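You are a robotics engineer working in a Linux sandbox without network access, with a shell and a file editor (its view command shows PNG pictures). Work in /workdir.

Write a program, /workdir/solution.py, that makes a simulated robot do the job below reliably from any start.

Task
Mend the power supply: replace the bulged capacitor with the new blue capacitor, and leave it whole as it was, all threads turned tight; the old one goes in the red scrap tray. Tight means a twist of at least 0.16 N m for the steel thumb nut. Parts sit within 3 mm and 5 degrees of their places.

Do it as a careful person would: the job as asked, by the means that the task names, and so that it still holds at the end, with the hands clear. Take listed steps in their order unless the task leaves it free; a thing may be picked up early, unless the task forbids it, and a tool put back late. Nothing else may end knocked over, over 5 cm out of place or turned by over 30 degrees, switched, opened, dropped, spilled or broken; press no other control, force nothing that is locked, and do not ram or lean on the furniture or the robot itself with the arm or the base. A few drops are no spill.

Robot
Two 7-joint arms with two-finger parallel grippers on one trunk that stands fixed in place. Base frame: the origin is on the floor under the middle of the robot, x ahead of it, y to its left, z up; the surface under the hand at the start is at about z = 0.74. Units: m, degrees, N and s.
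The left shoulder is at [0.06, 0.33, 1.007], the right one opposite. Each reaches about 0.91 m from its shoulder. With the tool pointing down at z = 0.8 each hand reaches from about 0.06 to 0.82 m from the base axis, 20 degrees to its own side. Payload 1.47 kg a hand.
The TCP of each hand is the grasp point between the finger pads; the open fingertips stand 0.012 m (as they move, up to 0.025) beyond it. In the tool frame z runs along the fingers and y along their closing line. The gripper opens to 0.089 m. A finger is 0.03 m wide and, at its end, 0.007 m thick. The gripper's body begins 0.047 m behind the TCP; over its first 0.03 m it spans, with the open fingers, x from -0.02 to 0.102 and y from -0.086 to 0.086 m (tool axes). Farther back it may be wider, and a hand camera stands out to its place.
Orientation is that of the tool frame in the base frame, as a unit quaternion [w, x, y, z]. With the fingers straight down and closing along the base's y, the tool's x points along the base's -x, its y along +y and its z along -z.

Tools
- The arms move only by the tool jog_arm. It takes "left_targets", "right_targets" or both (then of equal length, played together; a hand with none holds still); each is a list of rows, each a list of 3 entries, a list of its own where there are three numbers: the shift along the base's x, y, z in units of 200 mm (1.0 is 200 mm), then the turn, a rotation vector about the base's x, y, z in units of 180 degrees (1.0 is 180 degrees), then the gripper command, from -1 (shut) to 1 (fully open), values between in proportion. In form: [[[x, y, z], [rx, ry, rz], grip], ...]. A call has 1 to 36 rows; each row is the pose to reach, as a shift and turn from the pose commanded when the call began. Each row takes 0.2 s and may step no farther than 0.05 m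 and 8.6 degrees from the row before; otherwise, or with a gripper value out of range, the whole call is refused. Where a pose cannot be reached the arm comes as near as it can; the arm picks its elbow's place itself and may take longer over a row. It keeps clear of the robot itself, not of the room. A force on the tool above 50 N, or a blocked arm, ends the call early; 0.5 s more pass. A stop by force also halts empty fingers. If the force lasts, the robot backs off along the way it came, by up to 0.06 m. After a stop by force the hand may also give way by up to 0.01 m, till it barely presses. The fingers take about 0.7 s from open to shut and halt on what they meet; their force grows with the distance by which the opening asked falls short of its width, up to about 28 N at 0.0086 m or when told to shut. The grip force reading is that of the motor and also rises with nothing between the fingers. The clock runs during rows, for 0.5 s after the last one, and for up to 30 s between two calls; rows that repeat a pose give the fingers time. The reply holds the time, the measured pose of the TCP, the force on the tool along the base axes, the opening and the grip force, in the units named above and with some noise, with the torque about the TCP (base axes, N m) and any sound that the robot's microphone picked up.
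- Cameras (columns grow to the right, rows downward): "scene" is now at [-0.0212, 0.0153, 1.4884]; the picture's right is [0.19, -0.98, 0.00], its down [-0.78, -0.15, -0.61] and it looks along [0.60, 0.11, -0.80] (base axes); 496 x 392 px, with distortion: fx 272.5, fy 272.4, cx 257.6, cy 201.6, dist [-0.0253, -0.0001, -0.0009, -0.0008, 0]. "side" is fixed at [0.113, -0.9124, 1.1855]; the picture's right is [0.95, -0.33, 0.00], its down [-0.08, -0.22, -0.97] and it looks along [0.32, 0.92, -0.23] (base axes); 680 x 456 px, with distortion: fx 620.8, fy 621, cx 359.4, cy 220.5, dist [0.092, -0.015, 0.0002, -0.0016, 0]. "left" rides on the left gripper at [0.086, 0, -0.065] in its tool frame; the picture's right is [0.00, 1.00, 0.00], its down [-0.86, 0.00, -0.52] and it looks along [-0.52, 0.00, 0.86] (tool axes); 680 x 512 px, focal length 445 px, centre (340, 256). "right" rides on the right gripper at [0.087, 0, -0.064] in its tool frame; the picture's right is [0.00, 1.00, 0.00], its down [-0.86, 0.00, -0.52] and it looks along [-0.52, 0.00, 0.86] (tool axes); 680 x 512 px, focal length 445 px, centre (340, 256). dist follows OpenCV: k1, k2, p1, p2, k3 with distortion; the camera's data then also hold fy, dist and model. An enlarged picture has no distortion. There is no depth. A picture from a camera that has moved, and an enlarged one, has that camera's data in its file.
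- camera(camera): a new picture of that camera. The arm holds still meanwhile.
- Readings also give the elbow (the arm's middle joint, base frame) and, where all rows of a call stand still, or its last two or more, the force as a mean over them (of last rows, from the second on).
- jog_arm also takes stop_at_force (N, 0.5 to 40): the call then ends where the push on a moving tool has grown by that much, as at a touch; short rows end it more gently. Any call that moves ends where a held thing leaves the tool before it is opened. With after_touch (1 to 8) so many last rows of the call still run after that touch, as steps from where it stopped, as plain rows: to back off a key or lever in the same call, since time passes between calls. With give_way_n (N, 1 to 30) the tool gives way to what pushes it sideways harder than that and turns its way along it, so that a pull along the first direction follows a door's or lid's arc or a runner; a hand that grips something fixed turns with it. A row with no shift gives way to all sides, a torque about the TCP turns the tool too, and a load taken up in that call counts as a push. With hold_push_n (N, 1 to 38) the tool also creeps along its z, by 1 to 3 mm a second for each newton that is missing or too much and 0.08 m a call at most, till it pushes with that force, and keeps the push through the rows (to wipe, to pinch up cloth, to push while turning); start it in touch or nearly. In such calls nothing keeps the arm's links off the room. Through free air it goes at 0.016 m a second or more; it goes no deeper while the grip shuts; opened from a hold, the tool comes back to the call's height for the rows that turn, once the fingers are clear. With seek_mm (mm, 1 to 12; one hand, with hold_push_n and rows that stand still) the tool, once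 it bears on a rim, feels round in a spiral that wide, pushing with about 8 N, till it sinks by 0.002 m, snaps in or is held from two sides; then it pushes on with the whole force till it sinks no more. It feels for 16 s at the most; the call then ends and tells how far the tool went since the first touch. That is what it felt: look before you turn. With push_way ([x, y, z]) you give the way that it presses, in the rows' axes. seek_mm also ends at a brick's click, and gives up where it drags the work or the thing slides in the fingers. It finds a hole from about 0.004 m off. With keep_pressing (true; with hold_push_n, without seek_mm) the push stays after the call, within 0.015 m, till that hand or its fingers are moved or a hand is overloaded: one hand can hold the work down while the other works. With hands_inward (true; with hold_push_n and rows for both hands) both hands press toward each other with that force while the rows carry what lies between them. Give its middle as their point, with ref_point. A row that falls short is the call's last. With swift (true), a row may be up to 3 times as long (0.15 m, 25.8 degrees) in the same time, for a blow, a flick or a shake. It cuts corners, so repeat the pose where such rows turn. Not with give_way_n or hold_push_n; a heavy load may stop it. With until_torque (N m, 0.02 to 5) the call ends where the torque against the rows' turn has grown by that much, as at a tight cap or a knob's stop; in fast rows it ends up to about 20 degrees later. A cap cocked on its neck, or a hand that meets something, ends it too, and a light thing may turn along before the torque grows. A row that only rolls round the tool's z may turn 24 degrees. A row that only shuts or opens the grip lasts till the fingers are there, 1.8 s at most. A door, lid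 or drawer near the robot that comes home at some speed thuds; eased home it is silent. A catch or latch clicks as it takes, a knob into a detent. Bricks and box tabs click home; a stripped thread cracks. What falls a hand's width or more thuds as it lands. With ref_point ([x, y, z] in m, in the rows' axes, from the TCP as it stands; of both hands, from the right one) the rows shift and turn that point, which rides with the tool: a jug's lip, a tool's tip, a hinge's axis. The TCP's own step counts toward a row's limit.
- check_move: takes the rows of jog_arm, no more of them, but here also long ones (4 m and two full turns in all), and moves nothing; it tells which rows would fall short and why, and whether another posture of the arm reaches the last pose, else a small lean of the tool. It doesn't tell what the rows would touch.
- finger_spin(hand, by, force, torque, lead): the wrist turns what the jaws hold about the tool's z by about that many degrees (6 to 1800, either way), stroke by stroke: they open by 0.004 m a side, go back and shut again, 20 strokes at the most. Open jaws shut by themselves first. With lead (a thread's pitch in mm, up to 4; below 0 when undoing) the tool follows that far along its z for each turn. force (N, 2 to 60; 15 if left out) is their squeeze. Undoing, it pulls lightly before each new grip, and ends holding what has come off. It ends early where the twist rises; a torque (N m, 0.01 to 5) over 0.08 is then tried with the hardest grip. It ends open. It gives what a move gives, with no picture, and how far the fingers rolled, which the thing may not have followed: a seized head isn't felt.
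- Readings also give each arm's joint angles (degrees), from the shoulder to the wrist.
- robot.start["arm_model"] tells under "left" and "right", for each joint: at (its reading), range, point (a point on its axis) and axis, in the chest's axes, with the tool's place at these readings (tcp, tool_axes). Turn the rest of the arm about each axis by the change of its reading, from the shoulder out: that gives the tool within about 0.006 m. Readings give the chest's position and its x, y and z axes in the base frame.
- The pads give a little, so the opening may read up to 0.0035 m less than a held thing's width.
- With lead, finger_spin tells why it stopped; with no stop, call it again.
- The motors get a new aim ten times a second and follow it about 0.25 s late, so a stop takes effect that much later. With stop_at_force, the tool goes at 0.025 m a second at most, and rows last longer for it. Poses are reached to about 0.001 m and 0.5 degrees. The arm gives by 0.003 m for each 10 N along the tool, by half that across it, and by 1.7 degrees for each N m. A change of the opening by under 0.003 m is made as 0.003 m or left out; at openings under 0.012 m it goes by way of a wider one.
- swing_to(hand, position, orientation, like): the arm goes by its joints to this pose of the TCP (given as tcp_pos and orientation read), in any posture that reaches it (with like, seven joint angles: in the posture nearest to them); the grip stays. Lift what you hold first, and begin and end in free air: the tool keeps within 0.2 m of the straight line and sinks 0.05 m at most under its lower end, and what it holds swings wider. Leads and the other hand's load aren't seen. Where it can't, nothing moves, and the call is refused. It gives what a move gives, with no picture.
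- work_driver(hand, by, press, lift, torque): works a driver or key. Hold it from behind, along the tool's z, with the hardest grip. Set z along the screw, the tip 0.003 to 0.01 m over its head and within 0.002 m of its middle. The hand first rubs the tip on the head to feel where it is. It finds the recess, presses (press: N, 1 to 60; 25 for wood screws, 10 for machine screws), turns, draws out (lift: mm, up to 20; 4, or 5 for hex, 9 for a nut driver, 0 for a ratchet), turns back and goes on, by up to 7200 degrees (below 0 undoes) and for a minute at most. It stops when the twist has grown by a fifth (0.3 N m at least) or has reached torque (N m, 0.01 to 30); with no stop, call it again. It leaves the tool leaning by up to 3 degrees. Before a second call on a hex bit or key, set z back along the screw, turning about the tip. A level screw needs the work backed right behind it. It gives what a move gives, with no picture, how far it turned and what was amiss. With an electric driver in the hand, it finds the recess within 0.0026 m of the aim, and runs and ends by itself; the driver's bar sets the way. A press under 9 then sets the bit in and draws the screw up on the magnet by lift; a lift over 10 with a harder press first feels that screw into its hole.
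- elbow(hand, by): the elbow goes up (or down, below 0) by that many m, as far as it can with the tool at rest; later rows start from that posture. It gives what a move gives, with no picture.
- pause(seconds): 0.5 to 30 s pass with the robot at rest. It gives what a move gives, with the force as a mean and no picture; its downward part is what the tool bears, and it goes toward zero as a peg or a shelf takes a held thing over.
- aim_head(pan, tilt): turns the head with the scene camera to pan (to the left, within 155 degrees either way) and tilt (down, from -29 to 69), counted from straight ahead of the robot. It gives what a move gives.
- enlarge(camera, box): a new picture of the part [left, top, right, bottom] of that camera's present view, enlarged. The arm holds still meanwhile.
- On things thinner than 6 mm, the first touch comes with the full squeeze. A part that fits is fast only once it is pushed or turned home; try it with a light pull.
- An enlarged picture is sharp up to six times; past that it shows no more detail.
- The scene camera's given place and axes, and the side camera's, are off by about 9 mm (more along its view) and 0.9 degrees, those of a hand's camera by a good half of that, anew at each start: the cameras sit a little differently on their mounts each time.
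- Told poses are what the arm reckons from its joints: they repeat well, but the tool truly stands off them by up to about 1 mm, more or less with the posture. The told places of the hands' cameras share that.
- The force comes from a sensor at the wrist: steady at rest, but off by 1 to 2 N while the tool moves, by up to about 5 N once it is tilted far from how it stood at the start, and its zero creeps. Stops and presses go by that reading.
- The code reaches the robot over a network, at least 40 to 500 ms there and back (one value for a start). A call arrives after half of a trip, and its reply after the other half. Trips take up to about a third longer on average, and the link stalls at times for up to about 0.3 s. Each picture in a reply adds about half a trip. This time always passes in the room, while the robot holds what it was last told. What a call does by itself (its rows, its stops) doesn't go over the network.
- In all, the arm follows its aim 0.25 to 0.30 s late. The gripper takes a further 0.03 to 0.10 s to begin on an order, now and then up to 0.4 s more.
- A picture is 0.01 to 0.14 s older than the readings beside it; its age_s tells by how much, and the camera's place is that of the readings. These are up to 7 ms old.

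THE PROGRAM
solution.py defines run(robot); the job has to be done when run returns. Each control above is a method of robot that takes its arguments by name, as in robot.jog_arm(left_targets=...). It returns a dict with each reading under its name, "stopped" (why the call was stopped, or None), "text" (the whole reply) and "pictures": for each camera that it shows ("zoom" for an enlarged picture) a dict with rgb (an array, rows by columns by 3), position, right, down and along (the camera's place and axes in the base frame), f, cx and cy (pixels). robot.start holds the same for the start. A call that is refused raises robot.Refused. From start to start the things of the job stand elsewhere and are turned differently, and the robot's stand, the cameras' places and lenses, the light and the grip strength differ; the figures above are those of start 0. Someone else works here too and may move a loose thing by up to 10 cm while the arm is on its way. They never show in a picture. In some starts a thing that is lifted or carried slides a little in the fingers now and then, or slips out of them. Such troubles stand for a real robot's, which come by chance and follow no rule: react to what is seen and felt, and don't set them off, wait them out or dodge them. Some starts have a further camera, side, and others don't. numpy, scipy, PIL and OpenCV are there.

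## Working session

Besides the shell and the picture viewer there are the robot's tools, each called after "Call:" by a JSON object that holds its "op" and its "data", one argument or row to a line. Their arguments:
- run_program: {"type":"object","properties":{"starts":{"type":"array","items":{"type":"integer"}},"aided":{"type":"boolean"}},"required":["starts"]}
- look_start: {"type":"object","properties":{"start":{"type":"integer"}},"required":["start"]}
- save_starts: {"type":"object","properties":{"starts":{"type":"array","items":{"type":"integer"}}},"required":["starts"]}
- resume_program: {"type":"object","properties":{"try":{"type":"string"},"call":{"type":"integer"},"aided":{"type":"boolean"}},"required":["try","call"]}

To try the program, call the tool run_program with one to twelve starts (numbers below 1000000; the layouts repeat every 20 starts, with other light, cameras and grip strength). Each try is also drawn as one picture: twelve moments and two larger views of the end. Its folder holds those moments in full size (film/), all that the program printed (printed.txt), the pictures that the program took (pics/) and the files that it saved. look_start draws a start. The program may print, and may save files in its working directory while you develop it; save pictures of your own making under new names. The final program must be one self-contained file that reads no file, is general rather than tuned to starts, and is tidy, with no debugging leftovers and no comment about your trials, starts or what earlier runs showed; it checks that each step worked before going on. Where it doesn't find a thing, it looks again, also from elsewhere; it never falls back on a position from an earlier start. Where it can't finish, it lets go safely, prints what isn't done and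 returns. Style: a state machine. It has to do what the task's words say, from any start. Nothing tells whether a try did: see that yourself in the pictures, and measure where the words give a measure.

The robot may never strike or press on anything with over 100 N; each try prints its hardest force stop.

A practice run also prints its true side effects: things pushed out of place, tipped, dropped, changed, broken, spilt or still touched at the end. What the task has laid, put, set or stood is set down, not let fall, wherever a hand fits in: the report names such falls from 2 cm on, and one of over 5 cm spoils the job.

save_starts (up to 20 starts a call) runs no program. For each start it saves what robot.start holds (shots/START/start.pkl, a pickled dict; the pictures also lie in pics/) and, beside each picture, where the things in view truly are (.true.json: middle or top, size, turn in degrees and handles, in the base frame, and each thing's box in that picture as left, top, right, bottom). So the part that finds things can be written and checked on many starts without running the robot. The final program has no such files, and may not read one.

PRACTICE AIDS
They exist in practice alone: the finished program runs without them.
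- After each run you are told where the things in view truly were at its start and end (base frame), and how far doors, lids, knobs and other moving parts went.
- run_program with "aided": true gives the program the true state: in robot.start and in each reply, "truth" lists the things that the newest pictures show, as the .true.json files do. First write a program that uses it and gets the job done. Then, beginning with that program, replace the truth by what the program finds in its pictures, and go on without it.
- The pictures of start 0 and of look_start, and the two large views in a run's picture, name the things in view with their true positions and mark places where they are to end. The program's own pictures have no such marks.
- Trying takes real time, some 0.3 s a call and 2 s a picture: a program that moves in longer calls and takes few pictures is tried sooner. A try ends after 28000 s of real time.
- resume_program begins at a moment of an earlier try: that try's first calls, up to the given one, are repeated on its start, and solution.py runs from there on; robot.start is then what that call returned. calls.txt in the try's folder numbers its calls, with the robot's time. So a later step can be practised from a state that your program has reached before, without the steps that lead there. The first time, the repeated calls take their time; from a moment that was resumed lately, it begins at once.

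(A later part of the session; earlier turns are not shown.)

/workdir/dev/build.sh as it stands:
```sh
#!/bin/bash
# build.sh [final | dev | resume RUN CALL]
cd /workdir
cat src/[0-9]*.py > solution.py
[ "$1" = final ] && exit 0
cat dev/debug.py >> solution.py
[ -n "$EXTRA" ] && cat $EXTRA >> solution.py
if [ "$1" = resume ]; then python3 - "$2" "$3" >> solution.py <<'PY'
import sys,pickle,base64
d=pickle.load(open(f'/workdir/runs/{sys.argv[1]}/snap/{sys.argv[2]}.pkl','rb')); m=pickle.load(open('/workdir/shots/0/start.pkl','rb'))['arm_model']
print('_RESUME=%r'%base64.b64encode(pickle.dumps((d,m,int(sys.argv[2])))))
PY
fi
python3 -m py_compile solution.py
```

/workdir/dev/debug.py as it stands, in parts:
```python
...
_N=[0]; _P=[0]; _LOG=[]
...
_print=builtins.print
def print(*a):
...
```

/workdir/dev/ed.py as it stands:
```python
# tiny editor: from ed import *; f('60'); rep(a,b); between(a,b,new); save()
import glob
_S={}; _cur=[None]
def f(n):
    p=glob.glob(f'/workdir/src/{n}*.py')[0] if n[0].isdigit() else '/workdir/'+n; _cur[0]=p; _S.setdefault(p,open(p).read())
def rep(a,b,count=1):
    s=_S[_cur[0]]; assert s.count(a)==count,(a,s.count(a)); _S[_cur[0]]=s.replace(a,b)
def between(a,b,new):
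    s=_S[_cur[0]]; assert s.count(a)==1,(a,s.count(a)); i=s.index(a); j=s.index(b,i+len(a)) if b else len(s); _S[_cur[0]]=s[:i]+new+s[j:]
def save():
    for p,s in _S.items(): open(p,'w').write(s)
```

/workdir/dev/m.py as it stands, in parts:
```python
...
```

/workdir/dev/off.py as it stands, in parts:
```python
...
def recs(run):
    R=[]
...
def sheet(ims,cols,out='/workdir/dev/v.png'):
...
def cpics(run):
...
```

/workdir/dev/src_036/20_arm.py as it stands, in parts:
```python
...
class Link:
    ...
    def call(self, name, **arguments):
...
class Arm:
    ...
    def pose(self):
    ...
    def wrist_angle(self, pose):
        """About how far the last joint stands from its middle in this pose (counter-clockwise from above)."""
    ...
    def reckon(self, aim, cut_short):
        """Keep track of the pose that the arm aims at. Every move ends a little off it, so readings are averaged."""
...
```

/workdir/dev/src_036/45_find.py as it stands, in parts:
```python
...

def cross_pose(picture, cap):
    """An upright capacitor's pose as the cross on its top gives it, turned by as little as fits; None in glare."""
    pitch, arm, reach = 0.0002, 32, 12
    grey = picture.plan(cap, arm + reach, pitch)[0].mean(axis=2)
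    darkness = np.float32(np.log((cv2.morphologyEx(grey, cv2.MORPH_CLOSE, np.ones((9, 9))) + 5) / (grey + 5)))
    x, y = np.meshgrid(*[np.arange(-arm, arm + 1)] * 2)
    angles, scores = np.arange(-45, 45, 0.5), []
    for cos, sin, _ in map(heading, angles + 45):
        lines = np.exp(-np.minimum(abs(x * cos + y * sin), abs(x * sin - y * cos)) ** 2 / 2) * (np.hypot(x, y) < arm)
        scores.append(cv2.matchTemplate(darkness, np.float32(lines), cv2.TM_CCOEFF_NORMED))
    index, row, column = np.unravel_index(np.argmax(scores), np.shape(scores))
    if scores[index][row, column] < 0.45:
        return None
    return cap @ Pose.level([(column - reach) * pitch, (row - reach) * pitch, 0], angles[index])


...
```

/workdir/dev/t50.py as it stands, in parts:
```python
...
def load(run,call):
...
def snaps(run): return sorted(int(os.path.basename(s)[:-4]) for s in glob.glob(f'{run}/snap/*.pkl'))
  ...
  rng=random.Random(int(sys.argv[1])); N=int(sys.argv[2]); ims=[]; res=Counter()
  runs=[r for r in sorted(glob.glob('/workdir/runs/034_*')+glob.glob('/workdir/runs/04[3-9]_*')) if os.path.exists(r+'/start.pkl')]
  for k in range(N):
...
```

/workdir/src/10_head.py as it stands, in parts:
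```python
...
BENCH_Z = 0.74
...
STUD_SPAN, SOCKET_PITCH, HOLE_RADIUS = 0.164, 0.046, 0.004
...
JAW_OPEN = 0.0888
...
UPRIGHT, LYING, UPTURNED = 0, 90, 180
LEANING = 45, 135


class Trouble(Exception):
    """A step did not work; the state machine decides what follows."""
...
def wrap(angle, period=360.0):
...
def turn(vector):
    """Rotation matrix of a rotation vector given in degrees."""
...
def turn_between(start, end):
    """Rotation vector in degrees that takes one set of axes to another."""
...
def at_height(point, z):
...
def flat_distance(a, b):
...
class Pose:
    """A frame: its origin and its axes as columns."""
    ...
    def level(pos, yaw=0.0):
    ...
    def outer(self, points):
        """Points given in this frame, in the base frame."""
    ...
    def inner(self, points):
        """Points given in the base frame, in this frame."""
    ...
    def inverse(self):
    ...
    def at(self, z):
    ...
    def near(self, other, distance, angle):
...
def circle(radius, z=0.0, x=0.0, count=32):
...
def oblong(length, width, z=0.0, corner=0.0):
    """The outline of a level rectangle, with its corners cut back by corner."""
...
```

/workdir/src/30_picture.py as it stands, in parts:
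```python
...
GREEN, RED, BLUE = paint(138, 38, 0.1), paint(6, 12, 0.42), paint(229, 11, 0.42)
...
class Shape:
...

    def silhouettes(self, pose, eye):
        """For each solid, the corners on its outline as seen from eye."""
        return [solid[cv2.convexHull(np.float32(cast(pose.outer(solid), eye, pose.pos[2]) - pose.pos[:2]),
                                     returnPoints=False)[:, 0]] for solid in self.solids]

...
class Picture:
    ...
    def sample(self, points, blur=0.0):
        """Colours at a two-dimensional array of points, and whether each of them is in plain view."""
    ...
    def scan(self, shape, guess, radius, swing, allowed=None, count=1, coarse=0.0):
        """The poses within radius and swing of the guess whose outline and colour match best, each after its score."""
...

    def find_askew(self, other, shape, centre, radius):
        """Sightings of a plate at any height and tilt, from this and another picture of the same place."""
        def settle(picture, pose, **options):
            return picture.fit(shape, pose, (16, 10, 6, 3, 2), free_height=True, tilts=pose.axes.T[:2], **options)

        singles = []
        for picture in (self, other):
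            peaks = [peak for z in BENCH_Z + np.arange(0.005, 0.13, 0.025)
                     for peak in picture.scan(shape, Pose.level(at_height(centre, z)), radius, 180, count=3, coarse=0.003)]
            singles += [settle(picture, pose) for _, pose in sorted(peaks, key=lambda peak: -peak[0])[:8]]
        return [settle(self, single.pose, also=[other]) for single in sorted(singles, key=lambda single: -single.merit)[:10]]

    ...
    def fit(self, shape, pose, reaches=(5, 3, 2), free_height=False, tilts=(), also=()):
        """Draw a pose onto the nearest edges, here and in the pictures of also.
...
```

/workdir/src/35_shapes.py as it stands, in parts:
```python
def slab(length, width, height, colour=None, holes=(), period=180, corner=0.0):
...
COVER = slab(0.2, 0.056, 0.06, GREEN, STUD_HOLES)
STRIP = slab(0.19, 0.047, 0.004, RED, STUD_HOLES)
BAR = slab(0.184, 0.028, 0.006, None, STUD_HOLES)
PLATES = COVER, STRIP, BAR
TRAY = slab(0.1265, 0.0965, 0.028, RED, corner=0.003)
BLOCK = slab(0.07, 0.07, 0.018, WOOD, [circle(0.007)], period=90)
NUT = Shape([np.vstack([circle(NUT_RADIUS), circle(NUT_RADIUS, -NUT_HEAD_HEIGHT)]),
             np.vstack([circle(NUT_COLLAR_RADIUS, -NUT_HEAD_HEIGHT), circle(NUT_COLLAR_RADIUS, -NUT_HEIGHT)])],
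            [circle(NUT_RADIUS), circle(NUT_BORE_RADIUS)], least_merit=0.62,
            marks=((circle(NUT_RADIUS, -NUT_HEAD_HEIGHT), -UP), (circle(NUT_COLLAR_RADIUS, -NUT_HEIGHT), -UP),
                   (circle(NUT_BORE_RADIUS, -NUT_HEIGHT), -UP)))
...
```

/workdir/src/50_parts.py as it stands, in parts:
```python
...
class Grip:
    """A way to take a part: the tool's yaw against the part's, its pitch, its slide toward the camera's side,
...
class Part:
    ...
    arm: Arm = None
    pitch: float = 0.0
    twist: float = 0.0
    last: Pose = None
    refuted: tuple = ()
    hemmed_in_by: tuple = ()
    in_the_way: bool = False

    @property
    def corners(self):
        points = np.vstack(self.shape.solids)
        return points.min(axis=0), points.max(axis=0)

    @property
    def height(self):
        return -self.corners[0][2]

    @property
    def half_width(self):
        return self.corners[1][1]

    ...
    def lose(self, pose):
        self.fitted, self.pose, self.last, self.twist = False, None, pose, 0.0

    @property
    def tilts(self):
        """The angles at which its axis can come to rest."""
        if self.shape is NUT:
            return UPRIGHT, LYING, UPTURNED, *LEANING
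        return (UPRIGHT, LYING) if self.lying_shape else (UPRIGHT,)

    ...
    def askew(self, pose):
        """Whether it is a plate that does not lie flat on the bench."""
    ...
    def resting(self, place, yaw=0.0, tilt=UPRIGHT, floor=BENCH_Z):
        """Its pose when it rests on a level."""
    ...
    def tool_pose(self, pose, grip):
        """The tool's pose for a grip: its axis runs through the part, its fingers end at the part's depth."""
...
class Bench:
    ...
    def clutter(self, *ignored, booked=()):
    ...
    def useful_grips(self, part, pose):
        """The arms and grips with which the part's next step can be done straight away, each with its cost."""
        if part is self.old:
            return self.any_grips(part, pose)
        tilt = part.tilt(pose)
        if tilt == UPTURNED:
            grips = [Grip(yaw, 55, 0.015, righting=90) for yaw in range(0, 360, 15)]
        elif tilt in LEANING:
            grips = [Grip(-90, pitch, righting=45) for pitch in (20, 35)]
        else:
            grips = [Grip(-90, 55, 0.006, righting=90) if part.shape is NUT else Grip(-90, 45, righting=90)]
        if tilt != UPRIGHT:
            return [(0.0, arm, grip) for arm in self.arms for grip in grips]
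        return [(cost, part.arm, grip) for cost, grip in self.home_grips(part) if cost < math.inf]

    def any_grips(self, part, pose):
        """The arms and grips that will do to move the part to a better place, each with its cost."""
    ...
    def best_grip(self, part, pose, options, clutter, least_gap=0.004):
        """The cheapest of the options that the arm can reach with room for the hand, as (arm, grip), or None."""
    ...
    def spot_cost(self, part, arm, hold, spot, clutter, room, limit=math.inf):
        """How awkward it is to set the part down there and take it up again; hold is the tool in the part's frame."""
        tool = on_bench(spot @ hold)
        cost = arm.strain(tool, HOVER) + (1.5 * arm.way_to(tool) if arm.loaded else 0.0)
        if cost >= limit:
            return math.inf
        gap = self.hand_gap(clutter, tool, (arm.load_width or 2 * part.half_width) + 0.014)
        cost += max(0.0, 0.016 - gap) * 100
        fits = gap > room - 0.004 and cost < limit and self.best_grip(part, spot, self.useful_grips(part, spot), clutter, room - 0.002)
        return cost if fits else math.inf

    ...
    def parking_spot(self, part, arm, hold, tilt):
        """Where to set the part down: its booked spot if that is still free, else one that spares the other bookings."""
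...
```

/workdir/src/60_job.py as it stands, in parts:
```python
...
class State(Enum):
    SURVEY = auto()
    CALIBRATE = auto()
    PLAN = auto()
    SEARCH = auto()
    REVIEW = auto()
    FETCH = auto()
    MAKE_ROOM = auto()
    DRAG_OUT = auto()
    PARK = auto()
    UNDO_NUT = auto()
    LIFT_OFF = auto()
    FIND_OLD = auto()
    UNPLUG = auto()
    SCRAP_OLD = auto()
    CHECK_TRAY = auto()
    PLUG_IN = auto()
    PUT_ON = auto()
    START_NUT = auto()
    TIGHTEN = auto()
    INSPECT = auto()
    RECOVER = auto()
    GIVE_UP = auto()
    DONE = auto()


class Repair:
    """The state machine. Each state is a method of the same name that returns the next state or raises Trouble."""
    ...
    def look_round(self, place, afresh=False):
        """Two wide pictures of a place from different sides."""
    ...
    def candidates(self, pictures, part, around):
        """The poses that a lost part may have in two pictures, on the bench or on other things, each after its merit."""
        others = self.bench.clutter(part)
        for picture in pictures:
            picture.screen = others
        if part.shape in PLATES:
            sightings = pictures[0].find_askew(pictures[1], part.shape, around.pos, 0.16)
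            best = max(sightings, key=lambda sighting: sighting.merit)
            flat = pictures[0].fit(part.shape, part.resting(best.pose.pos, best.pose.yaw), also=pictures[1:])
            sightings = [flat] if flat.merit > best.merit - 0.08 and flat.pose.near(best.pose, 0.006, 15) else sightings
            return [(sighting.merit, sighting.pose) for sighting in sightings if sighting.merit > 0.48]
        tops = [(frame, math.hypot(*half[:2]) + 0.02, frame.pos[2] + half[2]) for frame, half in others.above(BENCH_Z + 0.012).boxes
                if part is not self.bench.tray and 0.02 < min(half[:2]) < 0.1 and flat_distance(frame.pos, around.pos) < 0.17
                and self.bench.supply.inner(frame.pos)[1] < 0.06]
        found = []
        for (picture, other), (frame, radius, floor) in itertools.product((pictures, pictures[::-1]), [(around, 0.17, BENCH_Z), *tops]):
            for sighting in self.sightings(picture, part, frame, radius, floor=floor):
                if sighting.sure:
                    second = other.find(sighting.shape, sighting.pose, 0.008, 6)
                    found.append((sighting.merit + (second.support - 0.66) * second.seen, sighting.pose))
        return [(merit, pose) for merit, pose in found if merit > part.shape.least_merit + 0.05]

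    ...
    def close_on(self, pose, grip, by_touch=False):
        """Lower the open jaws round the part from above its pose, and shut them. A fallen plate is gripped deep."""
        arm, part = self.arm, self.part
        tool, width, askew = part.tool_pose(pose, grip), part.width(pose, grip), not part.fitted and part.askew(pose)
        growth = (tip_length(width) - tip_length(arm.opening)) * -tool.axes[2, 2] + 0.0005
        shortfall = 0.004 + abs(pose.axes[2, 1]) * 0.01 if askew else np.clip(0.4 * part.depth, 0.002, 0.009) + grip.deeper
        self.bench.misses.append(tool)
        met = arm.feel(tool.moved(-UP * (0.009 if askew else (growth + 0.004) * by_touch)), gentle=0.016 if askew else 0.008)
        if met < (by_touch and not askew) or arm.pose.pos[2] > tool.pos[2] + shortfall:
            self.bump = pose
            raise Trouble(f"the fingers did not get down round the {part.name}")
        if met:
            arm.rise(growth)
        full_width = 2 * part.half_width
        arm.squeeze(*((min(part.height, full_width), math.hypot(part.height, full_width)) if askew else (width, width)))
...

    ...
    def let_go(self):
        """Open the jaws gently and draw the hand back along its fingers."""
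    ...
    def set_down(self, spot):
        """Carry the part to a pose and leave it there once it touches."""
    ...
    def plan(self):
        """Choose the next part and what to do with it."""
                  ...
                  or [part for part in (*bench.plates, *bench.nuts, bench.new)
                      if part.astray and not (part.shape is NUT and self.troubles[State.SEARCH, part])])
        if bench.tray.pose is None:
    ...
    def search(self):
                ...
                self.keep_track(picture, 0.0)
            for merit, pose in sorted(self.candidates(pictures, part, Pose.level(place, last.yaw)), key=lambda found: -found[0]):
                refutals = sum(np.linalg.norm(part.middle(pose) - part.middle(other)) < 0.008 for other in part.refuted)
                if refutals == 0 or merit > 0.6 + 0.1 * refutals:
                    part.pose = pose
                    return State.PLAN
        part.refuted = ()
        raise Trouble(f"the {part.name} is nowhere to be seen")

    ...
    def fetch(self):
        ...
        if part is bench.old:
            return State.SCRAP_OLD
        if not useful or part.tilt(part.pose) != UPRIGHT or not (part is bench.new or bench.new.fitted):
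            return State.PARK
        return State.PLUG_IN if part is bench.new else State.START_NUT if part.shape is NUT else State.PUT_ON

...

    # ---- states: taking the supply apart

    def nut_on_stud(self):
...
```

```bash
cd /workdir && PYTHONPATH=dev python3 - <<'EOF'
from ed import *
f('30')
rep('def find_askew(self, other, shape, centre, radius):','def find_askew(self, other, shape, guess, radius):')
rep('picture.scan(shape, Pose.level(at_height(centre, z)), radius, 180, count=3, coarse=0.003)','picture.scan(shape, guess.at(z), radius, 180, count=3, coarse=0.003)')
f('60')
rep('part.shape, around.pos, 0.16)','part.shape, around, 0.16)')
save()
EOF
cat > dev/x_cover.py <<'EOF'

# stress test: cover goes off and on; dropped at given distances from the stud line
_DIST=list(__DIST__); _RECOVER=__REC__
_travel0=Repair.travel
def _truth(J):
    t=[x for x in J.link.call('camera',camera='scene').get('truth',[]) if 'cover' in x['name'] and 'centre' in x]
    S=J.bench.supply
    return t and (S.inner(t[0]['centre']).round(3),round(wrap(t[0]['yaw']-S.yaw)),t[0]['tilt'])
class _End(BaseException): pass
def _travel(J,goal,opening=None):
    arm=J.arm; S=J.bench.supply
    if not (_DIST and J.hold and J.part is J.bench.plates[0]): return _travel0(J,goal,opening)
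    a,b=(flat_distance(p.pos,S.pos) for p in (arm.aim,goal))
    if min(a,b)>.02 or max(a,b)<.06: return _travel0(J,goal,opening)
    got=[]; arm.follow=lambda path,**k: got.append(path)
    try: _travel0(J,goal)
    except Trouble: pass
    del arm.follow
    path=got[0]; d=_DIST.pop(0); k=int(np.argmin([abs(flat_distance((p@J.hold.inverse()).pos,S.pos)-d) for p in path[:33]])); o=arm.aim; rows=[]; path=path+[path[-1]]*3
    for i,p in enumerate(path[:k+2]):
        rows.append([((p.pos-o.pos)/.2).tolist(),(turn_between(o.axes,p.axes)/180).tolist(),-1 if i<k else 2*(arm.width+.012)/JAW_OPEN-1])
    J.link.call('jog_arm',**{arm.side+'_targets':rows}); arm.opening=arm.width; arm.load_width=None; arm.reckon(arm.pose,True)
    J.link.call('pause',seconds=1); at=arm.pose@J.hold.inverse()
    _print(_N[0],'DROP at',S.inner(at.pos).round(3),round(wrap(at.yaw-S.yaw)),'->',_truth(J))
    if not _RECOVER:
        J.part.lose(at); J.let_go(); J.look_round(at.pos); _print(_truth(J)); raise _End
    raise Trouble('')
Repair.travel=_travel; Repair.MOST_TROUBLES=9; Repair.MOST_SEARCHES=1; Repair.MOST_VISITS=30
_plan0=Repair.plan
def _plan(J):
    c=J.bench.plates[0]; J.bench.new.fitted=True
    if c.fitted and not J.bump:
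        J.part=c; return State.LIFT_OFF if _DIST else State.DONE
    return _plan0(J)
Repair.plan=_plan
_run0=run
def run(robot):
    try: _run0(robot)
    except _End: pass
EOF
cat > dev/cover.sh <<'EOF'
#!/bin/bash
cd /workdir; sed "s/__DIST__/$3/; s/__REC__/$4/" dev/x_cover.py > dev/x_tmp.py; EXTRA=dev/x_tmp.py dev/build.sh resume $1 $2
EOF
chmod +x dev/cover.sh; for r in 043_start24 043_start26 043_start28; do grep -n "== lift_off cover" runs/$r/log.txt; grep -A1 "== park cover" runs/$r/log.txt | cut -c1-150; done; dev/cover.sh 043_start28 $(grep "== lift_off cover" runs/043_start28/log.txt | head -1 | sed 's/.*call \([0-9]*\),.*/\1/') "[0.04]" False
```

```text
171:== lift_off cover (call 117, t=329)
== park cover (call 122, t=341)
  123 t=344.9 r n=15 d=[-151.4  -69.9 -103.5] r=30.3 {'swift': False} p=[ 0.3932 -0.0922  0.8245] y=-59.8 l=[0.1 0.1] F=[0.1, -0.6, -0.2] Tz=0.02 w=0.
152:== lift_off cover (call 103, t=305)
== park cover (call 108, t=318)
  109 t=321.7 l n=13 d=[-134.1  -82.  -102.7] r=14.8 {'swift': False} p=[0.411  0.024  0.8251] y=75.6 l=[0.5 0.1] F=[0.5, 0.6, -0.7] Tz=-0.01 w=0.056 
152:== lift_off cover (call 105, t=290)
== park cover (call 111, t=305)
  112 t=310.2 l n=20 d=[-112.9 -125.9 -102.7] r=0.2 {'swift': False} p=[ 0.4303 -0.1229  0.8247] y=89.7 l=[-0.  -0.2] F=[0.4, -0.3, -1.8] Tz=0.0 w=0.0
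```

Call:
{"op": "resume_program", "data": {
  "try": "043_start28",
  "call": 105,
  "aided": true
}}

```text
start 28: the program ran to its end; ended at 323 s after 18 calls; force stops 0; side effects: none; picture: runs/045_start28/film.png
truly, at the start (base frame, m): green capacitor cover middle [0.545, 0.015, 0.821], turned -90.0 degrees; blue capacitor middle [0.422, -0.114, 0.753], turned 116.0 degrees; steel thumb nut middle [0.545, 0.097, 0.858], turned -90.0 degrees; steel thumb nut middle [0.545, -0.067, 0.858], turned -90.0 degrees; red scrap tray top [0.373, 0.102, 0.744], turned -104.0 degrees; red scrap tray middle [0.373, 0.102, 0.754], turned -104.0 degrees; small plywood block middle [0.55, -0.19, 0.749], turned -90.0 degrees; power supply chassis middle [0.59, 0.015, 0.8], turned -90.0 degrees
truly, at the end (base frame, m): green capacitor cover middle [0.545, 0.016, 0.821], turned -90.0 degrees; blue capacitor middle [0.469, 0.064, 0.767], turned 163.0 degrees; steel thumb nut middle [0.455, 0.153, 0.747], turned -12.0 degrees; steel thumb nut middle [0.631, -0.199, 0.747], turned 68.0 degrees; red scrap tray top [0.373, 0.102, 0.744], turned -104.0 degrees; power supply chassis middle [0.59, 0.015, 0.8], turned -90.0 degrees; small plywood block middle [0.55, -0.19, 0.749], turned -90.0 degrees; red scrap tray middle [0.373, 0.102, 0.754], turned -104.0 degrees; power supply leaflet middle [0.856, -0.089, 0.873], turned -89.0 degrees
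113 DROP at [ 0.042 -0.039  0.945] 0 -> (array([-0.002,  0.001,  0.821]), 0, 0)
(array([-0.002,  0.001,  0.821]), 0, 0)
```

```bash
cd /workdir; dev/cover.sh 043_start28 105 "[0.07]" False
```

```text
(no output)
```

Call:
{"op": "resume_program", "data": {
  "try": "043_start28",
  "call": 105,
  "aided": true
}}

```text
start 28: the program ran to its end; ended at 323 s after 18 calls; force stops 0; side effects: none; picture: runs/046_start28/film.png
truly, at the start (base frame, m): green capacitor cover middle [0.545, 0.015, 0.821], turned -90.0 degrees; blue capacitor middle [0.422, -0.114, 0.753], turned 116.0 degrees; steel thumb nut middle [0.545, 0.097, 0.858], turned -90.0 degrees; steel thumb nut middle [0.545, -0.067, 0.858], turned -90.0 degrees; red scrap tray top [0.373, 0.102, 0.744], turned -104.0 degrees; red scrap tray middle [0.373, 0.102, 0.754], turned -104.0 degrees; small plywood block middle [0.55, -0.19, 0.749], turned -90.0 degrees; power supply chassis middle [0.59, 0.015, 0.8], turned -90.0 degrees
truly, at the end (base frame, m): red insulating strip middle [0.545, 0.015, 0.846], turned -90.0 degrees; green capacitor cover middle [0.319, -0.092, 0.768], turned -64.0 degrees; blue capacitor middle [0.545, 0.061, 0.811], turned -90.0 degrees; blue capacitor middle [0.469, 0.064, 0.767], turned 163.0 degrees; blue capacitor middle [0.545, -0.031, 0.811], turned -90.0 degrees; steel thumb nut middle [0.455, 0.153, 0.747], turned -12.0 degrees; steel thumb nut middle [0.631, -0.199, 0.747], turned 68.0 degrees; bulged capacitor middle [0.545, 0.015, 0.811], turned -90.0 degrees; red scrap tray top [0.373, 0.102, 0.744], turned -104.0 degrees; power supply chassis middle [0.59, 0.015, 0.8], turned -90.0 degrees; small plywood block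 middle [0.55, -0.19, 0.749], turned -90.0 degrees; red scrap tray middle [0.373, 0.102, 0.754], turned -104.0 degrees; power supply leaflet middle [0.856, -0.089, 0.873], turned -89.0 degrees
113 DROP at [ 0.059 -0.053  0.928] 0 -> (array([ 0.106, -0.224,  0.768]), 26, 90)
(array([ 0.106, -0.224,  0.768]), 26, 90)
```

```bash
cd /workdir; dev/cover.sh 043_start28 105 "[0.1]" False
```

```text
(no output)
```

Call:
{"op": "resume_program", "data": {
  "try": "043_start28",
  "call": 105,
  "aided": true
}}

```text
start 28: the program ran to its end; ended at 326 s after 19 calls; force stops 0; side effects: none; picture: runs/047_start28/film.png
truly, at the start (base frame, m): green capacitor cover middle [0.545, 0.015, 0.821], turned -90.0 degrees; blue capacitor middle [0.422, -0.114, 0.753], turned 116.0 degrees; steel thumb nut middle [0.545, 0.097, 0.858], turned -90.0 degrees; steel thumb nut middle [0.545, -0.067, 0.858], turned -90.0 degrees; red scrap tray top [0.373, 0.102, 0.744], turned -104.0 degrees; red scrap tray middle [0.373, 0.102, 0.754], turned -104.0 degrees; small plywood block middle [0.55, -0.19, 0.749], turned -90.0 degrees; power supply chassis middle [0.59, 0.015, 0.8], turned -90.0 degrees
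truly, at the end (base frame, m): red insulating strip middle [0.545, 0.015, 0.846], turned -90.0 degrees; green capacitor cover middle [0.454, -0.058, 0.768], turned -88.0 degrees; blue capacitor middle [0.545, 0.061, 0.811], turned -90.0 degrees; blue capacitor middle [0.476, 0.103, 0.754], turned 169.0 degrees; blue capacitor middle [0.545, -0.031, 0.811], turned -90.0 degrees; steel thumb nut middle [0.455, 0.153, 0.747], turned -12.0 degrees; steel thumb nut middle [0.631, -0.199, 0.747], turned 68.0 degrees; bulged capacitor middle [0.545, 0.015, 0.811], turned -90.0 degrees; red scrap tray top [0.373, 0.102, 0.744], turned -104.0 degrees; power supply chassis middle [0.59, 0.015, 0.8], turned -90.0 degrees; small plywood block middle [0.55, -0.19, 0.749], turned -90.0 degrees; red scrap tray middle [0.373, 0.102, 0.754], turned -104.0 degrees; power supply leaflet middle [0.856, -0.089, 0.873], turned -89.0 degrees
113 DROP at [ 0.074 -0.068  0.908] 0 -> (array([ 0.072, -0.089,  0.768]), 2, 90)
(array([ 0.072, -0.089,  0.768]), 2, 90)
```

```bash
cd /workdir; dev/cover.sh 043_start28 105 "[0.012]" False
```

```text
(no output)
```

Call:
{"op": "resume_program", "data": {
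  "try": "043_start28",
  "call": 105,
  "aided": true
}}

```text
start 28: the program ran to its end; ended at 322 s after 18 calls; force stops 0; side effects: none; picture: runs/048_start28/film.png
truly, at the start (base frame, m): green capacitor cover middle [0.545, 0.015, 0.821], turned -90.0 degrees; blue capacitor middle [0.422, -0.114, 0.753], turned 116.0 degrees; steel thumb nut middle [0.545, 0.097, 0.858], turned -90.0 degrees; steel thumb nut middle [0.545, -0.067, 0.858], turned -90.0 degrees; red scrap tray top [0.373, 0.102, 0.744], turned -104.0 degrees; red scrap tray middle [0.373, 0.102, 0.754], turned -104.0 degrees; small plywood block middle [0.55, -0.19, 0.749], turned -90.0 degrees; power supply chassis middle [0.59, 0.015, 0.8], turned -90.0 degrees
truly, at the end (base frame, m): green capacitor cover middle [0.544, 0.015, 0.821], turned -90.0 degrees; blue capacitor middle [0.469, 0.064, 0.767], turned 163.0 degrees; steel thumb nut middle [0.455, 0.153, 0.747], turned -12.0 degrees; steel thumb nut middle [0.631, -0.199, 0.747], turned 68.0 degrees; red scrap tray top [0.373, 0.102, 0.744], turned -104.0 degrees; power supply chassis middle [0.59, 0.015, 0.8], turned -90.0 degrees; red scrap tray middle [0.373, 0.102, 0.754], turned -104.0 degrees; small plywood block middle [0.55, -0.19, 0.749], turned -90.0 degrees; power supply leaflet middle [0.856, -0.089, 0.873], turned -89.0 degrees
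113 DROP at [ 0.02  -0.02   0.945] 0 -> (array([-0.001,  0.   ,  0.821]), 0, 0)
(array([-0.001,  0.   ,  0.821]), 0, 0)
```

```bash
cd /workdir && python3 dev/m.py dev/v.png 2 1 $(ls runs/046_start28/pics/*_{left,right}.png | sort | tail -2) $(ls runs/047_start28/pics/*_{left,right}.png | sort | tail -2); python3 - <<'EOF'
import sys; sys.path.insert(0,'dev')
from off import *
R=recs('runs/047_start28'); print([x for x in R[-1][2]['truth'] if 'cover' in x['name']])
EOF
```

```text
[{'name': 'green capacitor cover', 'centre': [0.454, -0.058, 0.768], 'size': [0.2, 0.056, 0.06], 'yaw': -88.0, 'tilt': 90, 'foot_top_z': [0.74, 0.796]}]
```

View /workdir/dev/v.png

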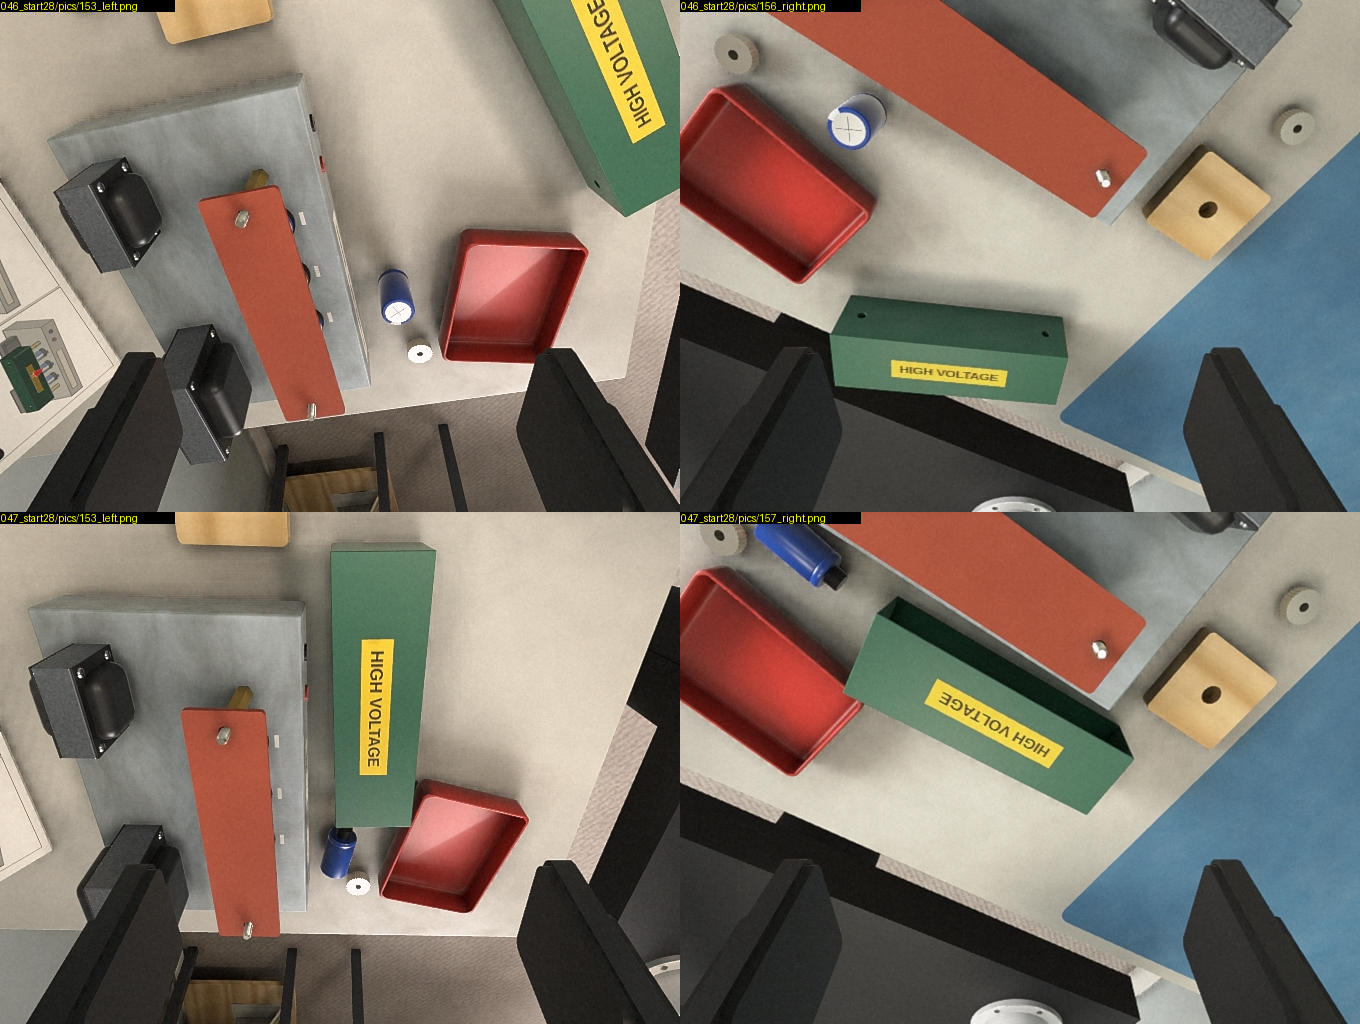

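```bash
cd /workdir/dev && cat > t51.py <<'EOF'
from off import *
m=pickle.load(open('../shots/0/start.pkl','rb'))['arm_model']; print(m['left']['range'], m['right']['range'])
SIDE=slab(0.2,0.06,0.056,GREEN); ims=[]
for run in ('046','047'):
    P=cpics(f'../runs/{run}_start28'); ks=[k for k in P if P[k][2]!='scene'][-2:]
    t=[x for x in P[ks[-1]][1]['truth'] if 'cover' in x['name']][0]
    for k in ks:
        pic=P[k][0]; s=pic.fit(SIDE,Pose.level(at_height(t['centre'],.796),t['yaw'])); print(run,k,s.pose.pos,s.pose.yaw,s.merit)
        rgb,c=pic.plan(s.pose,300,0.0002); ims.append(np.uint8(rgb[200:401].clip(0,255)))
        hsv=cv2.cvtColor(np.float32(rgb)/255,cv2.COLOR_RGB2HSV); y=(abs(hsv[...,0]-50)<15)&(hsv[...,1]>.5)&(hsv[...,2]>.45)
        r,cc=np.nonzero(y); print(' label',(cc.min()-300)*.2,(cc.max()-300)*.2,(r.min()-300)*.2,(r.max()-300)*.2,np.median(hsv[y],axis=0))
sheet(ims,2)
EOF
python3 t51.py
```

```text
[[-175.0, 175.0], [-116.0, 118.0], [-175.0, 175.0], [-3.0, 181.0], [-175.0, 175.0], [-95.0, 178.0], [-175.0, 175.0]] [[-175.0, 175.0], [-116.0, 118.0], [-175.0, 175.0], [-3.0, 181.0], [-175.0, 175.0], [-95.0, 178.0], [-175.0, 175.0]]Traceback (most recent call last):
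  File "/workdir/dev/t51.py", line 5, in <module>
    P=cpics(f'../runs/{run}_start28'); ks=[k for k in P if P[k][2]!='scene'][-2:]
  File "/workdir/dev/off.py", line 58, in cpics
    M,_=mounts(run); o=offset(run)
        ~~~~~~^^^^^
  File "/workdir/dev/off.py", line 54, in mounts
    d=pickle.load(open(f[-1],'rb')); return {'left':d['arms'][0][1],'right':d['arms'][1][1]},d
                       ~^^^^
IndexError: list index out of range
```

View /workdir/dev/v.png

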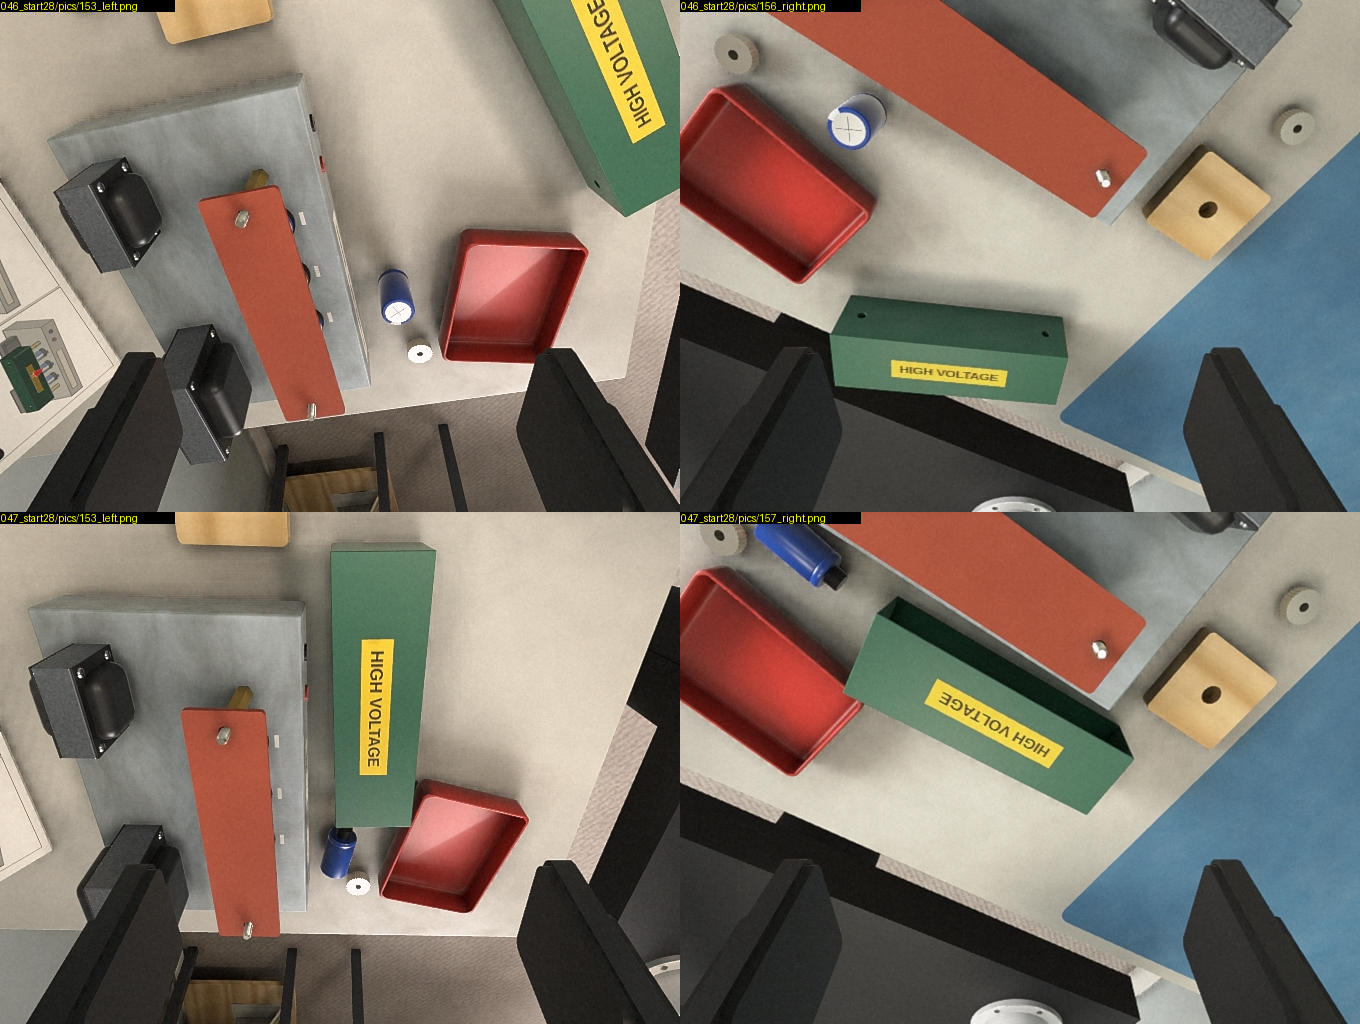

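```bash
cd /workdir/dev && for r in 045 046 047 048; do mkdir -p ../runs/${r}_start28/snap; cp ../runs/043_start28/snap/105.pkl ../runs/${r}_start28/snap/; done; python3 t51.py
```

```text
[[-175.0, 175.0], [-116.0, 118.0], [-175.0, 175.0], [-3.0, 181.0], [-175.0, 175.0], [-95.0, 178.0], [-175.0, 175.0]] [[-175.0, 175.0], [-116.0, 118.0], [-175.0, 175.0], [-3.0, 181.0], [-175.0, 175.0], [-95.0, 178.0], [-175.0, 175.0]]
046 119 [ 0.3182 -0.0932  0.796 ] -64.3785246416029 0.5676580495138279
 label -51.2 60.0 -21.200000000000003 8.4 [48.2536  0.6821  0.9775]
046 122 [ 0.3201 -0.0932  0.796 ] -64.67835762493661 0.9938384576954046
 label -50.0 50.0 -12.200000000000001 8.200000000000001 [51.3098  0.6403  0.858 ]
047 119 [ 0.4521 -0.0587  0.796 ] -88.06170369424599 0.9970539409805798
 label -50.400000000000006 50.0 -8.8 12.0 [46.074   0.7103  0.9329]
047 123 [ 0.455  -0.0597  0.796 ] -88.29899162969063 0.9958344929583024
 label -50.0 50.0 -8.6 11.200000000000001 [50.435   0.6567  0.921 ]
```

View /workdir/dev/v.png

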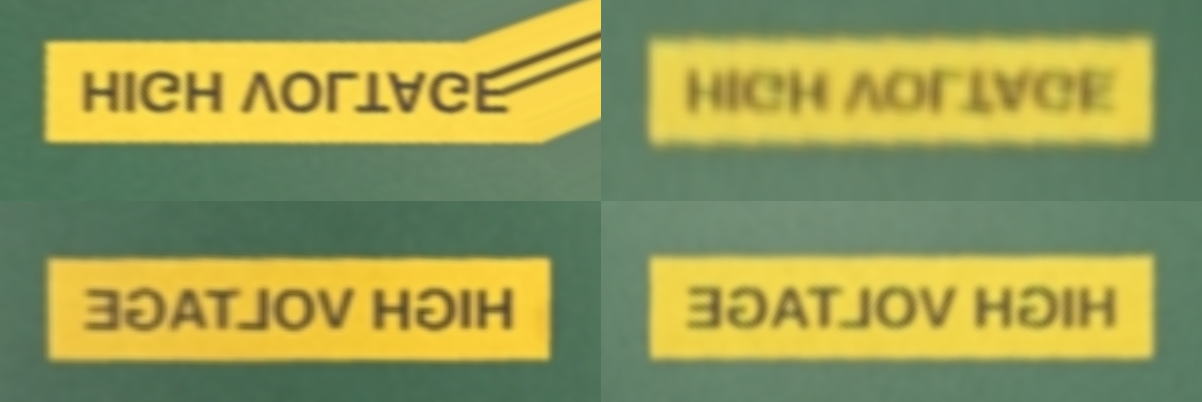

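```bash
cd /workdir && cp -r src dev/src_044 && PYTHONPATH=dev python3 - <<'EOF'
from ed import *
f('10')
rep('LEANING = 45, 135\n','LEANING = 45, 135\nPAST_BALANCE = 62\n')
f('35')
rep('PLATES = COVER, STRIP, BAR\n','''COVER_ON_SIDE = slab(0.2, 0.06, 0.056, GREEN, [oblong(0.1, 0.02) - [0, 0.0017, 0]])  # the label lies toward the opening, at -y
COVER_UPTURNED = slab(0.2, 0.056, 0.06, GREEN)
PLATES = COVER, STRIP, BAR, COVER_ON_SIDE, COVER_UPTURNED
''')
f('45')
rep('''def cross_pose(picture, cap):''','''def hole_shows(picture, plate):
    """Whether a stud hole stands out from the top of a plate in this pose."""
    for side in (-1, 1):
        rgb, clear = picture.sample(plate.outer([circle(radius, x=side * STUD_SPAN / 2) for radius in (0.0015, 0.007)]))
        inside, around = np.median(rgb, axis=1)
        if clear.all() and np.linalg.norm(inside - around) > 0.3 * np.linalg.norm(around) + 2 * rgb[1].std(axis=0).max():
            return True
    return False


def fallen_plate(pictures, shape, guess):
    """Sightings of a plate in two pictures, flat on the bench if that fits as well; the cover may have rolled over."""
    first, second = pictures
    sightings = first.find_askew(second, shape, guess)
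    if shape is COVER:
        on_side = first.find_askew(second, COVER_ON_SIDE, guess)
        flipped = [first.fit(COVER_ON_SIDE, seen.pose @ Pose.level([0, 0, 0], 180), also=[second]) for seen in on_side]
        sightings = max(sightings, on_side + flipped, key=lambda group: max(seen.merit for seen in group))
    best = max(sightings, key=lambda seen: seen.merit)
    flat = first.fit(best.shape, Pose.level(at_height(best.pose.pos, BENCH_Z + best.shape.height), best.pose.yaw), also=[second])
    if flat.merit > best.merit - 0.08 and flat.pose.near(best.pose, 0.006, 15):
        sightings = [flat]
    return [seen if seen.shape is not COVER or hole_shows(first, seen.pose) or hole_shows(second, seen.pose)
            else replace(seen, shape=COVER_UPTURNED) for seen in sightings if seen.merit > 0.48]


def cross_pose(picture, cap):''')
f('30')
rep('''    def silhouettes(self, pose, eye):''','''    @property
    def height(self):
        return -min(solid[:, 2].min() for solid in self.solids)

    def silhouettes(self, pose, eye):''')
rep('def find_askew(self, other, shape, guess, radius):','def find_askew(self, other, shape, guess, radius=0.16):')
f('50')
rep('''        return -self.corners[0][2]
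''','''        return self.shape.height
''')
rep('''        self.fitted, self.pose, self.last, self.twist = False, None, pose, 0.0
''','''        self.fitted, self.pose, self.last, self.twist = False, None, pose, 0.0
        self.shape = COVER if self.toppled else self.shape

    @property
    def toppled(self):
        """Whether it is the cover with another face up. Its shape and frame then go by that face."""
        return self.shape in (COVER_ON_SIDE, COVER_UPTURNED)
''')
rep('''            return self.any_grips(part, pose)
        tilt = part.tilt(pose)
''','''            return self.any_grips(part, pose)
        if part.toppled:
            return [(abs(slide) * 20, arm, Grip(yaw, slide=slide, deeper=-0.01))
                    for arm, yaw, slide in itertools.product(self.arms, (0, 180), (0, 0.015, -0.015))]
        tilt = part.tilt(pose)
''')
rep('''        fits = gap > room - 0.004 and cost < limit and self.best_grip(part, spot, self.useful_grips(part, spot), clutter, room - 0.002)
''','''        fits = gap > room - 0.004 and cost < limit and (
            part.askew(spot) or self.best_grip(part, spot, self.useful_grips(part, spot), clutter, room - 0.002))
''')
f('60')
rep("    PARK = auto()\n","    PARK = auto()\n    TIP_OVER = auto()\n")
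between('''        if part.shape in PLATES:
            sightings = pictures[0].find_askew''','        tops = [(frame','''        if part.shape in PLATES:
            return [(sighting.merit, sighting.shape, sighting.pose) for sighting in fallen_plate(pictures, part.shape, around)]
''')
rep('''"""The poses that a lost part may have in two pictures, on the bench or on other things, each after its merit."""''',
    '''"""How a lost part may lie in two pictures, on the bench or on other things, as (merit, shape, pose)."""''')
rep('''        return [(merit, pose) for merit, pose in found if merit''','''        return [(merit, part.shape, pose) for merit, pose in found if merit''')
rep('''            for merit, pose in sorted(self.candidates(pictures, part, Pose.level(place, last.yaw)), key=lambda found: -found[0]):
''','''            candidates = self.candidates(pictures, part, Pose.level(place, last.yaw))
            for merit, shape, pose in sorted(candidates, key=lambda candidate: -candidate[0]):
''')
rep('''                    part.pose = pose
                    return State.PLAN
''','''                    part.shape, part.pose = shape, pose
                    return State.PLAN
''')
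rep("0.002, 0.009) + grip.deeper","0.002, 0.009) + max(grip.deeper, 0)")
rep("if part.astray and not (part.shape is NUT","if part.toppled or part.astray and not (part.shape is NUT")
rep('''            return State.SCRAP_OLD
        if not useful or''','''            return State.SCRAP_OLD
        if useful and part.toppled:
            return State.TIP_OVER
        if not useful or''')
rep('''    # ---- states: taking the supply apart
''','''    def tip_over(self):
        """Stand the toppled cover on a long edge, just past its balance, so that it sinks on by a quarter turn."""
        spot = self.bench.parking_spot(self.part, self.arm, self.hold, PAST_BALANCE)
        if spot is None:
            raise Trouble(f"there is no room to right the {self.part.name}")
        self.set_down(spot)
        self.part.lose(spot)
        return State.SEARCH

    # ---- states: taking the supply apart
''')
save()
EOF
grep -n "toppled" src/60_job.py | head -20
cat > dev/t52.py <<'EOF'
from t50 import *
for run in ('046','047','045'):
    P=cpics(f'../runs/{run}_start28'); ks=[k for k in P if P[k][2]!='scene'][-2:]; J=load('../runs/043_start28',105); B=J.bench; c=B.plates[0]
    t=[x for x in P[ks[-1]][1]['truth'] if 'cover' in x['name']][0]; c.lose(B.supply@Pose.level([.06,-.06,.9])); t0=time.time()
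    f=sorted(J.candidates([P[k][0] for k in ks],c,c.last),key=lambda x:-x[0])
    print(run,t['centre'],t['yaw'],[(round(m,2),PLATES.index(s),p.pos.round(3),round(p.yaw)) for m,s,p in f[:3]],time.time()-t0)
# tipping feasibility over layouts
for run in sorted(glob.glob('/workdir/runs/034_*')+glob.glob('/workdir/runs/043_*')):
    if not os.path.exists(run+'/start.pkl'): continue
    for cc in snaps(run)[::-1]:
        J=load(run,cc); B=J.bench; c=B.plates[0]
        if not c.fitted and c.pose and not B.plates[1].fitted and all(p.pose or p.fitted for p in B.parts): break
    c.shape=COVER_ON_SIDE; c.pose=c.resting(c.pose.pos,c.pose.yaw); c.spot=None; t0=time.time()
    g=B.best_grip(c,c.pose,B.useful_grips(c,c.pose),B.clutter(c))
    if not g: print(run[-10:],'no grip'); continue
    hold=c.pose.inverse()@c.tool_pose(c.pose,g[1]); g[0].load_width=.06
    s=B.parking_spot(c,g[0],hold,PAST_BALANCE)
    print(run[-10:],g[0].side,s and (B.supply.inner(s.pos).round(2),(s@hold).outer([0,0,-.247]).round(2),round(g[0].wrist_angle(s@hold))),round(time.time()-t0,1))
EOF
cd dev; python3 t52.py
```

```text
146:            toppled = tilt != part.tilt(around)
148:                                    radius + part.height * toppled, 180 if toppled else swing,
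149:                                    possible if radius > 0.03 or toppled else None)
384:                      if part.toppled or part.astray and not (part.shape is NUT and self.troubles[State.SEARCH, part])])
476:        if useful and part.toppled:
522:        """Stand the toppled cover on a long edge, just past its balance, so that it sinks on by a quarter turn."""
046 [0.319, -0.092, 0.768] -64.0 [(0.8, 4, array([ 0.321, -0.093,  0.798]), -64), (0.8, 4, array([ 0.321, -0.093,  0.798]), -64)] 21.42645788192749
047 [0.454, -0.058, 0.768] -88.0 [(0.58, 4, array([ 0.453, -0.059,  0.797]), -88), (0.58, 4, array([ 0.453, -0.059,  0.797]), -88), (0.58, 4, array([ 0.453, -0.059,  0.797]), -88)] 20.8293240070343
045 [0.545, 0.016, 0.821] -90.0 [(0.54, 0, array([0.545, 0.016, 0.847]), -90), (0.54, 0, array([0.545, 0.016, 0.847]), -90), (0.53, 0, array([0.545, 0.016, 0.847]), -90)] 20.279834985733032
34_start14 left (array([ 0.07, -0.17,  0.79]), array([ 0.38, -0.13,  0.91]), 55) 4.0
34_start15 right (array([ 0.2 , -0.16,  0.79]), array([ 0.65, -0.24,  0.91]), 66) 7.6
34_start16 right (array([ 0.18, -0.14,  0.79]), array([ 0.6 , -0.28,  0.91]), 55) 8.1
34_start17 right (array([0.34, 0.02, 0.79]), array([0.4 , 0.02, 0.91]), -15) 11.8
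34_start18 right (array([ 0.22, -0.17,  0.79]), array([0.33, 0.02, 0.91]), -52) 13.6
34_start19 right (array([ 0.27, -0.11,  0.79]), array([ 0.61, -0.21,  0.91]), -103) 12.9
034_start2 right (array([ 0.1 , -0.18,  0.79]), array([ 0.55, -0.37,  0.91]), -10) 2.1
034_start6 left (array([ 0.17, -0.16,  0.79]), array([ 0.27, -0.25,  0.91]), 40) 3.3
43_start22 right (array([ 0.1 , -0.17,  0.79]), array([ 0.41, -0.03,  0.91]), 20) 2.2
43_start24 right (array([ 0.04, -0.17,  0.79]), array([0.37, 0.15, 0.91]), -57) 6.6
43_start25 left (array([ 0.05, -0.14,  0.79]), array([0.23, 0.02, 0.91]), -29) 2.8
43_start26 right (array([ 0.14, -0.17,  0.79]), array([0.38, 0.2 , 0.91]), -59) 8.8
43_start27 right (array([ 0.3 , -0.1 ,  0.79]), array([ 0.61, -0.22,  0.91]), -86) 12.6
43_start28 right (array([ 0.19, -0.15,  0.79]), array([ 0.62, -0.17,  0.91]), -106) 14.0
```

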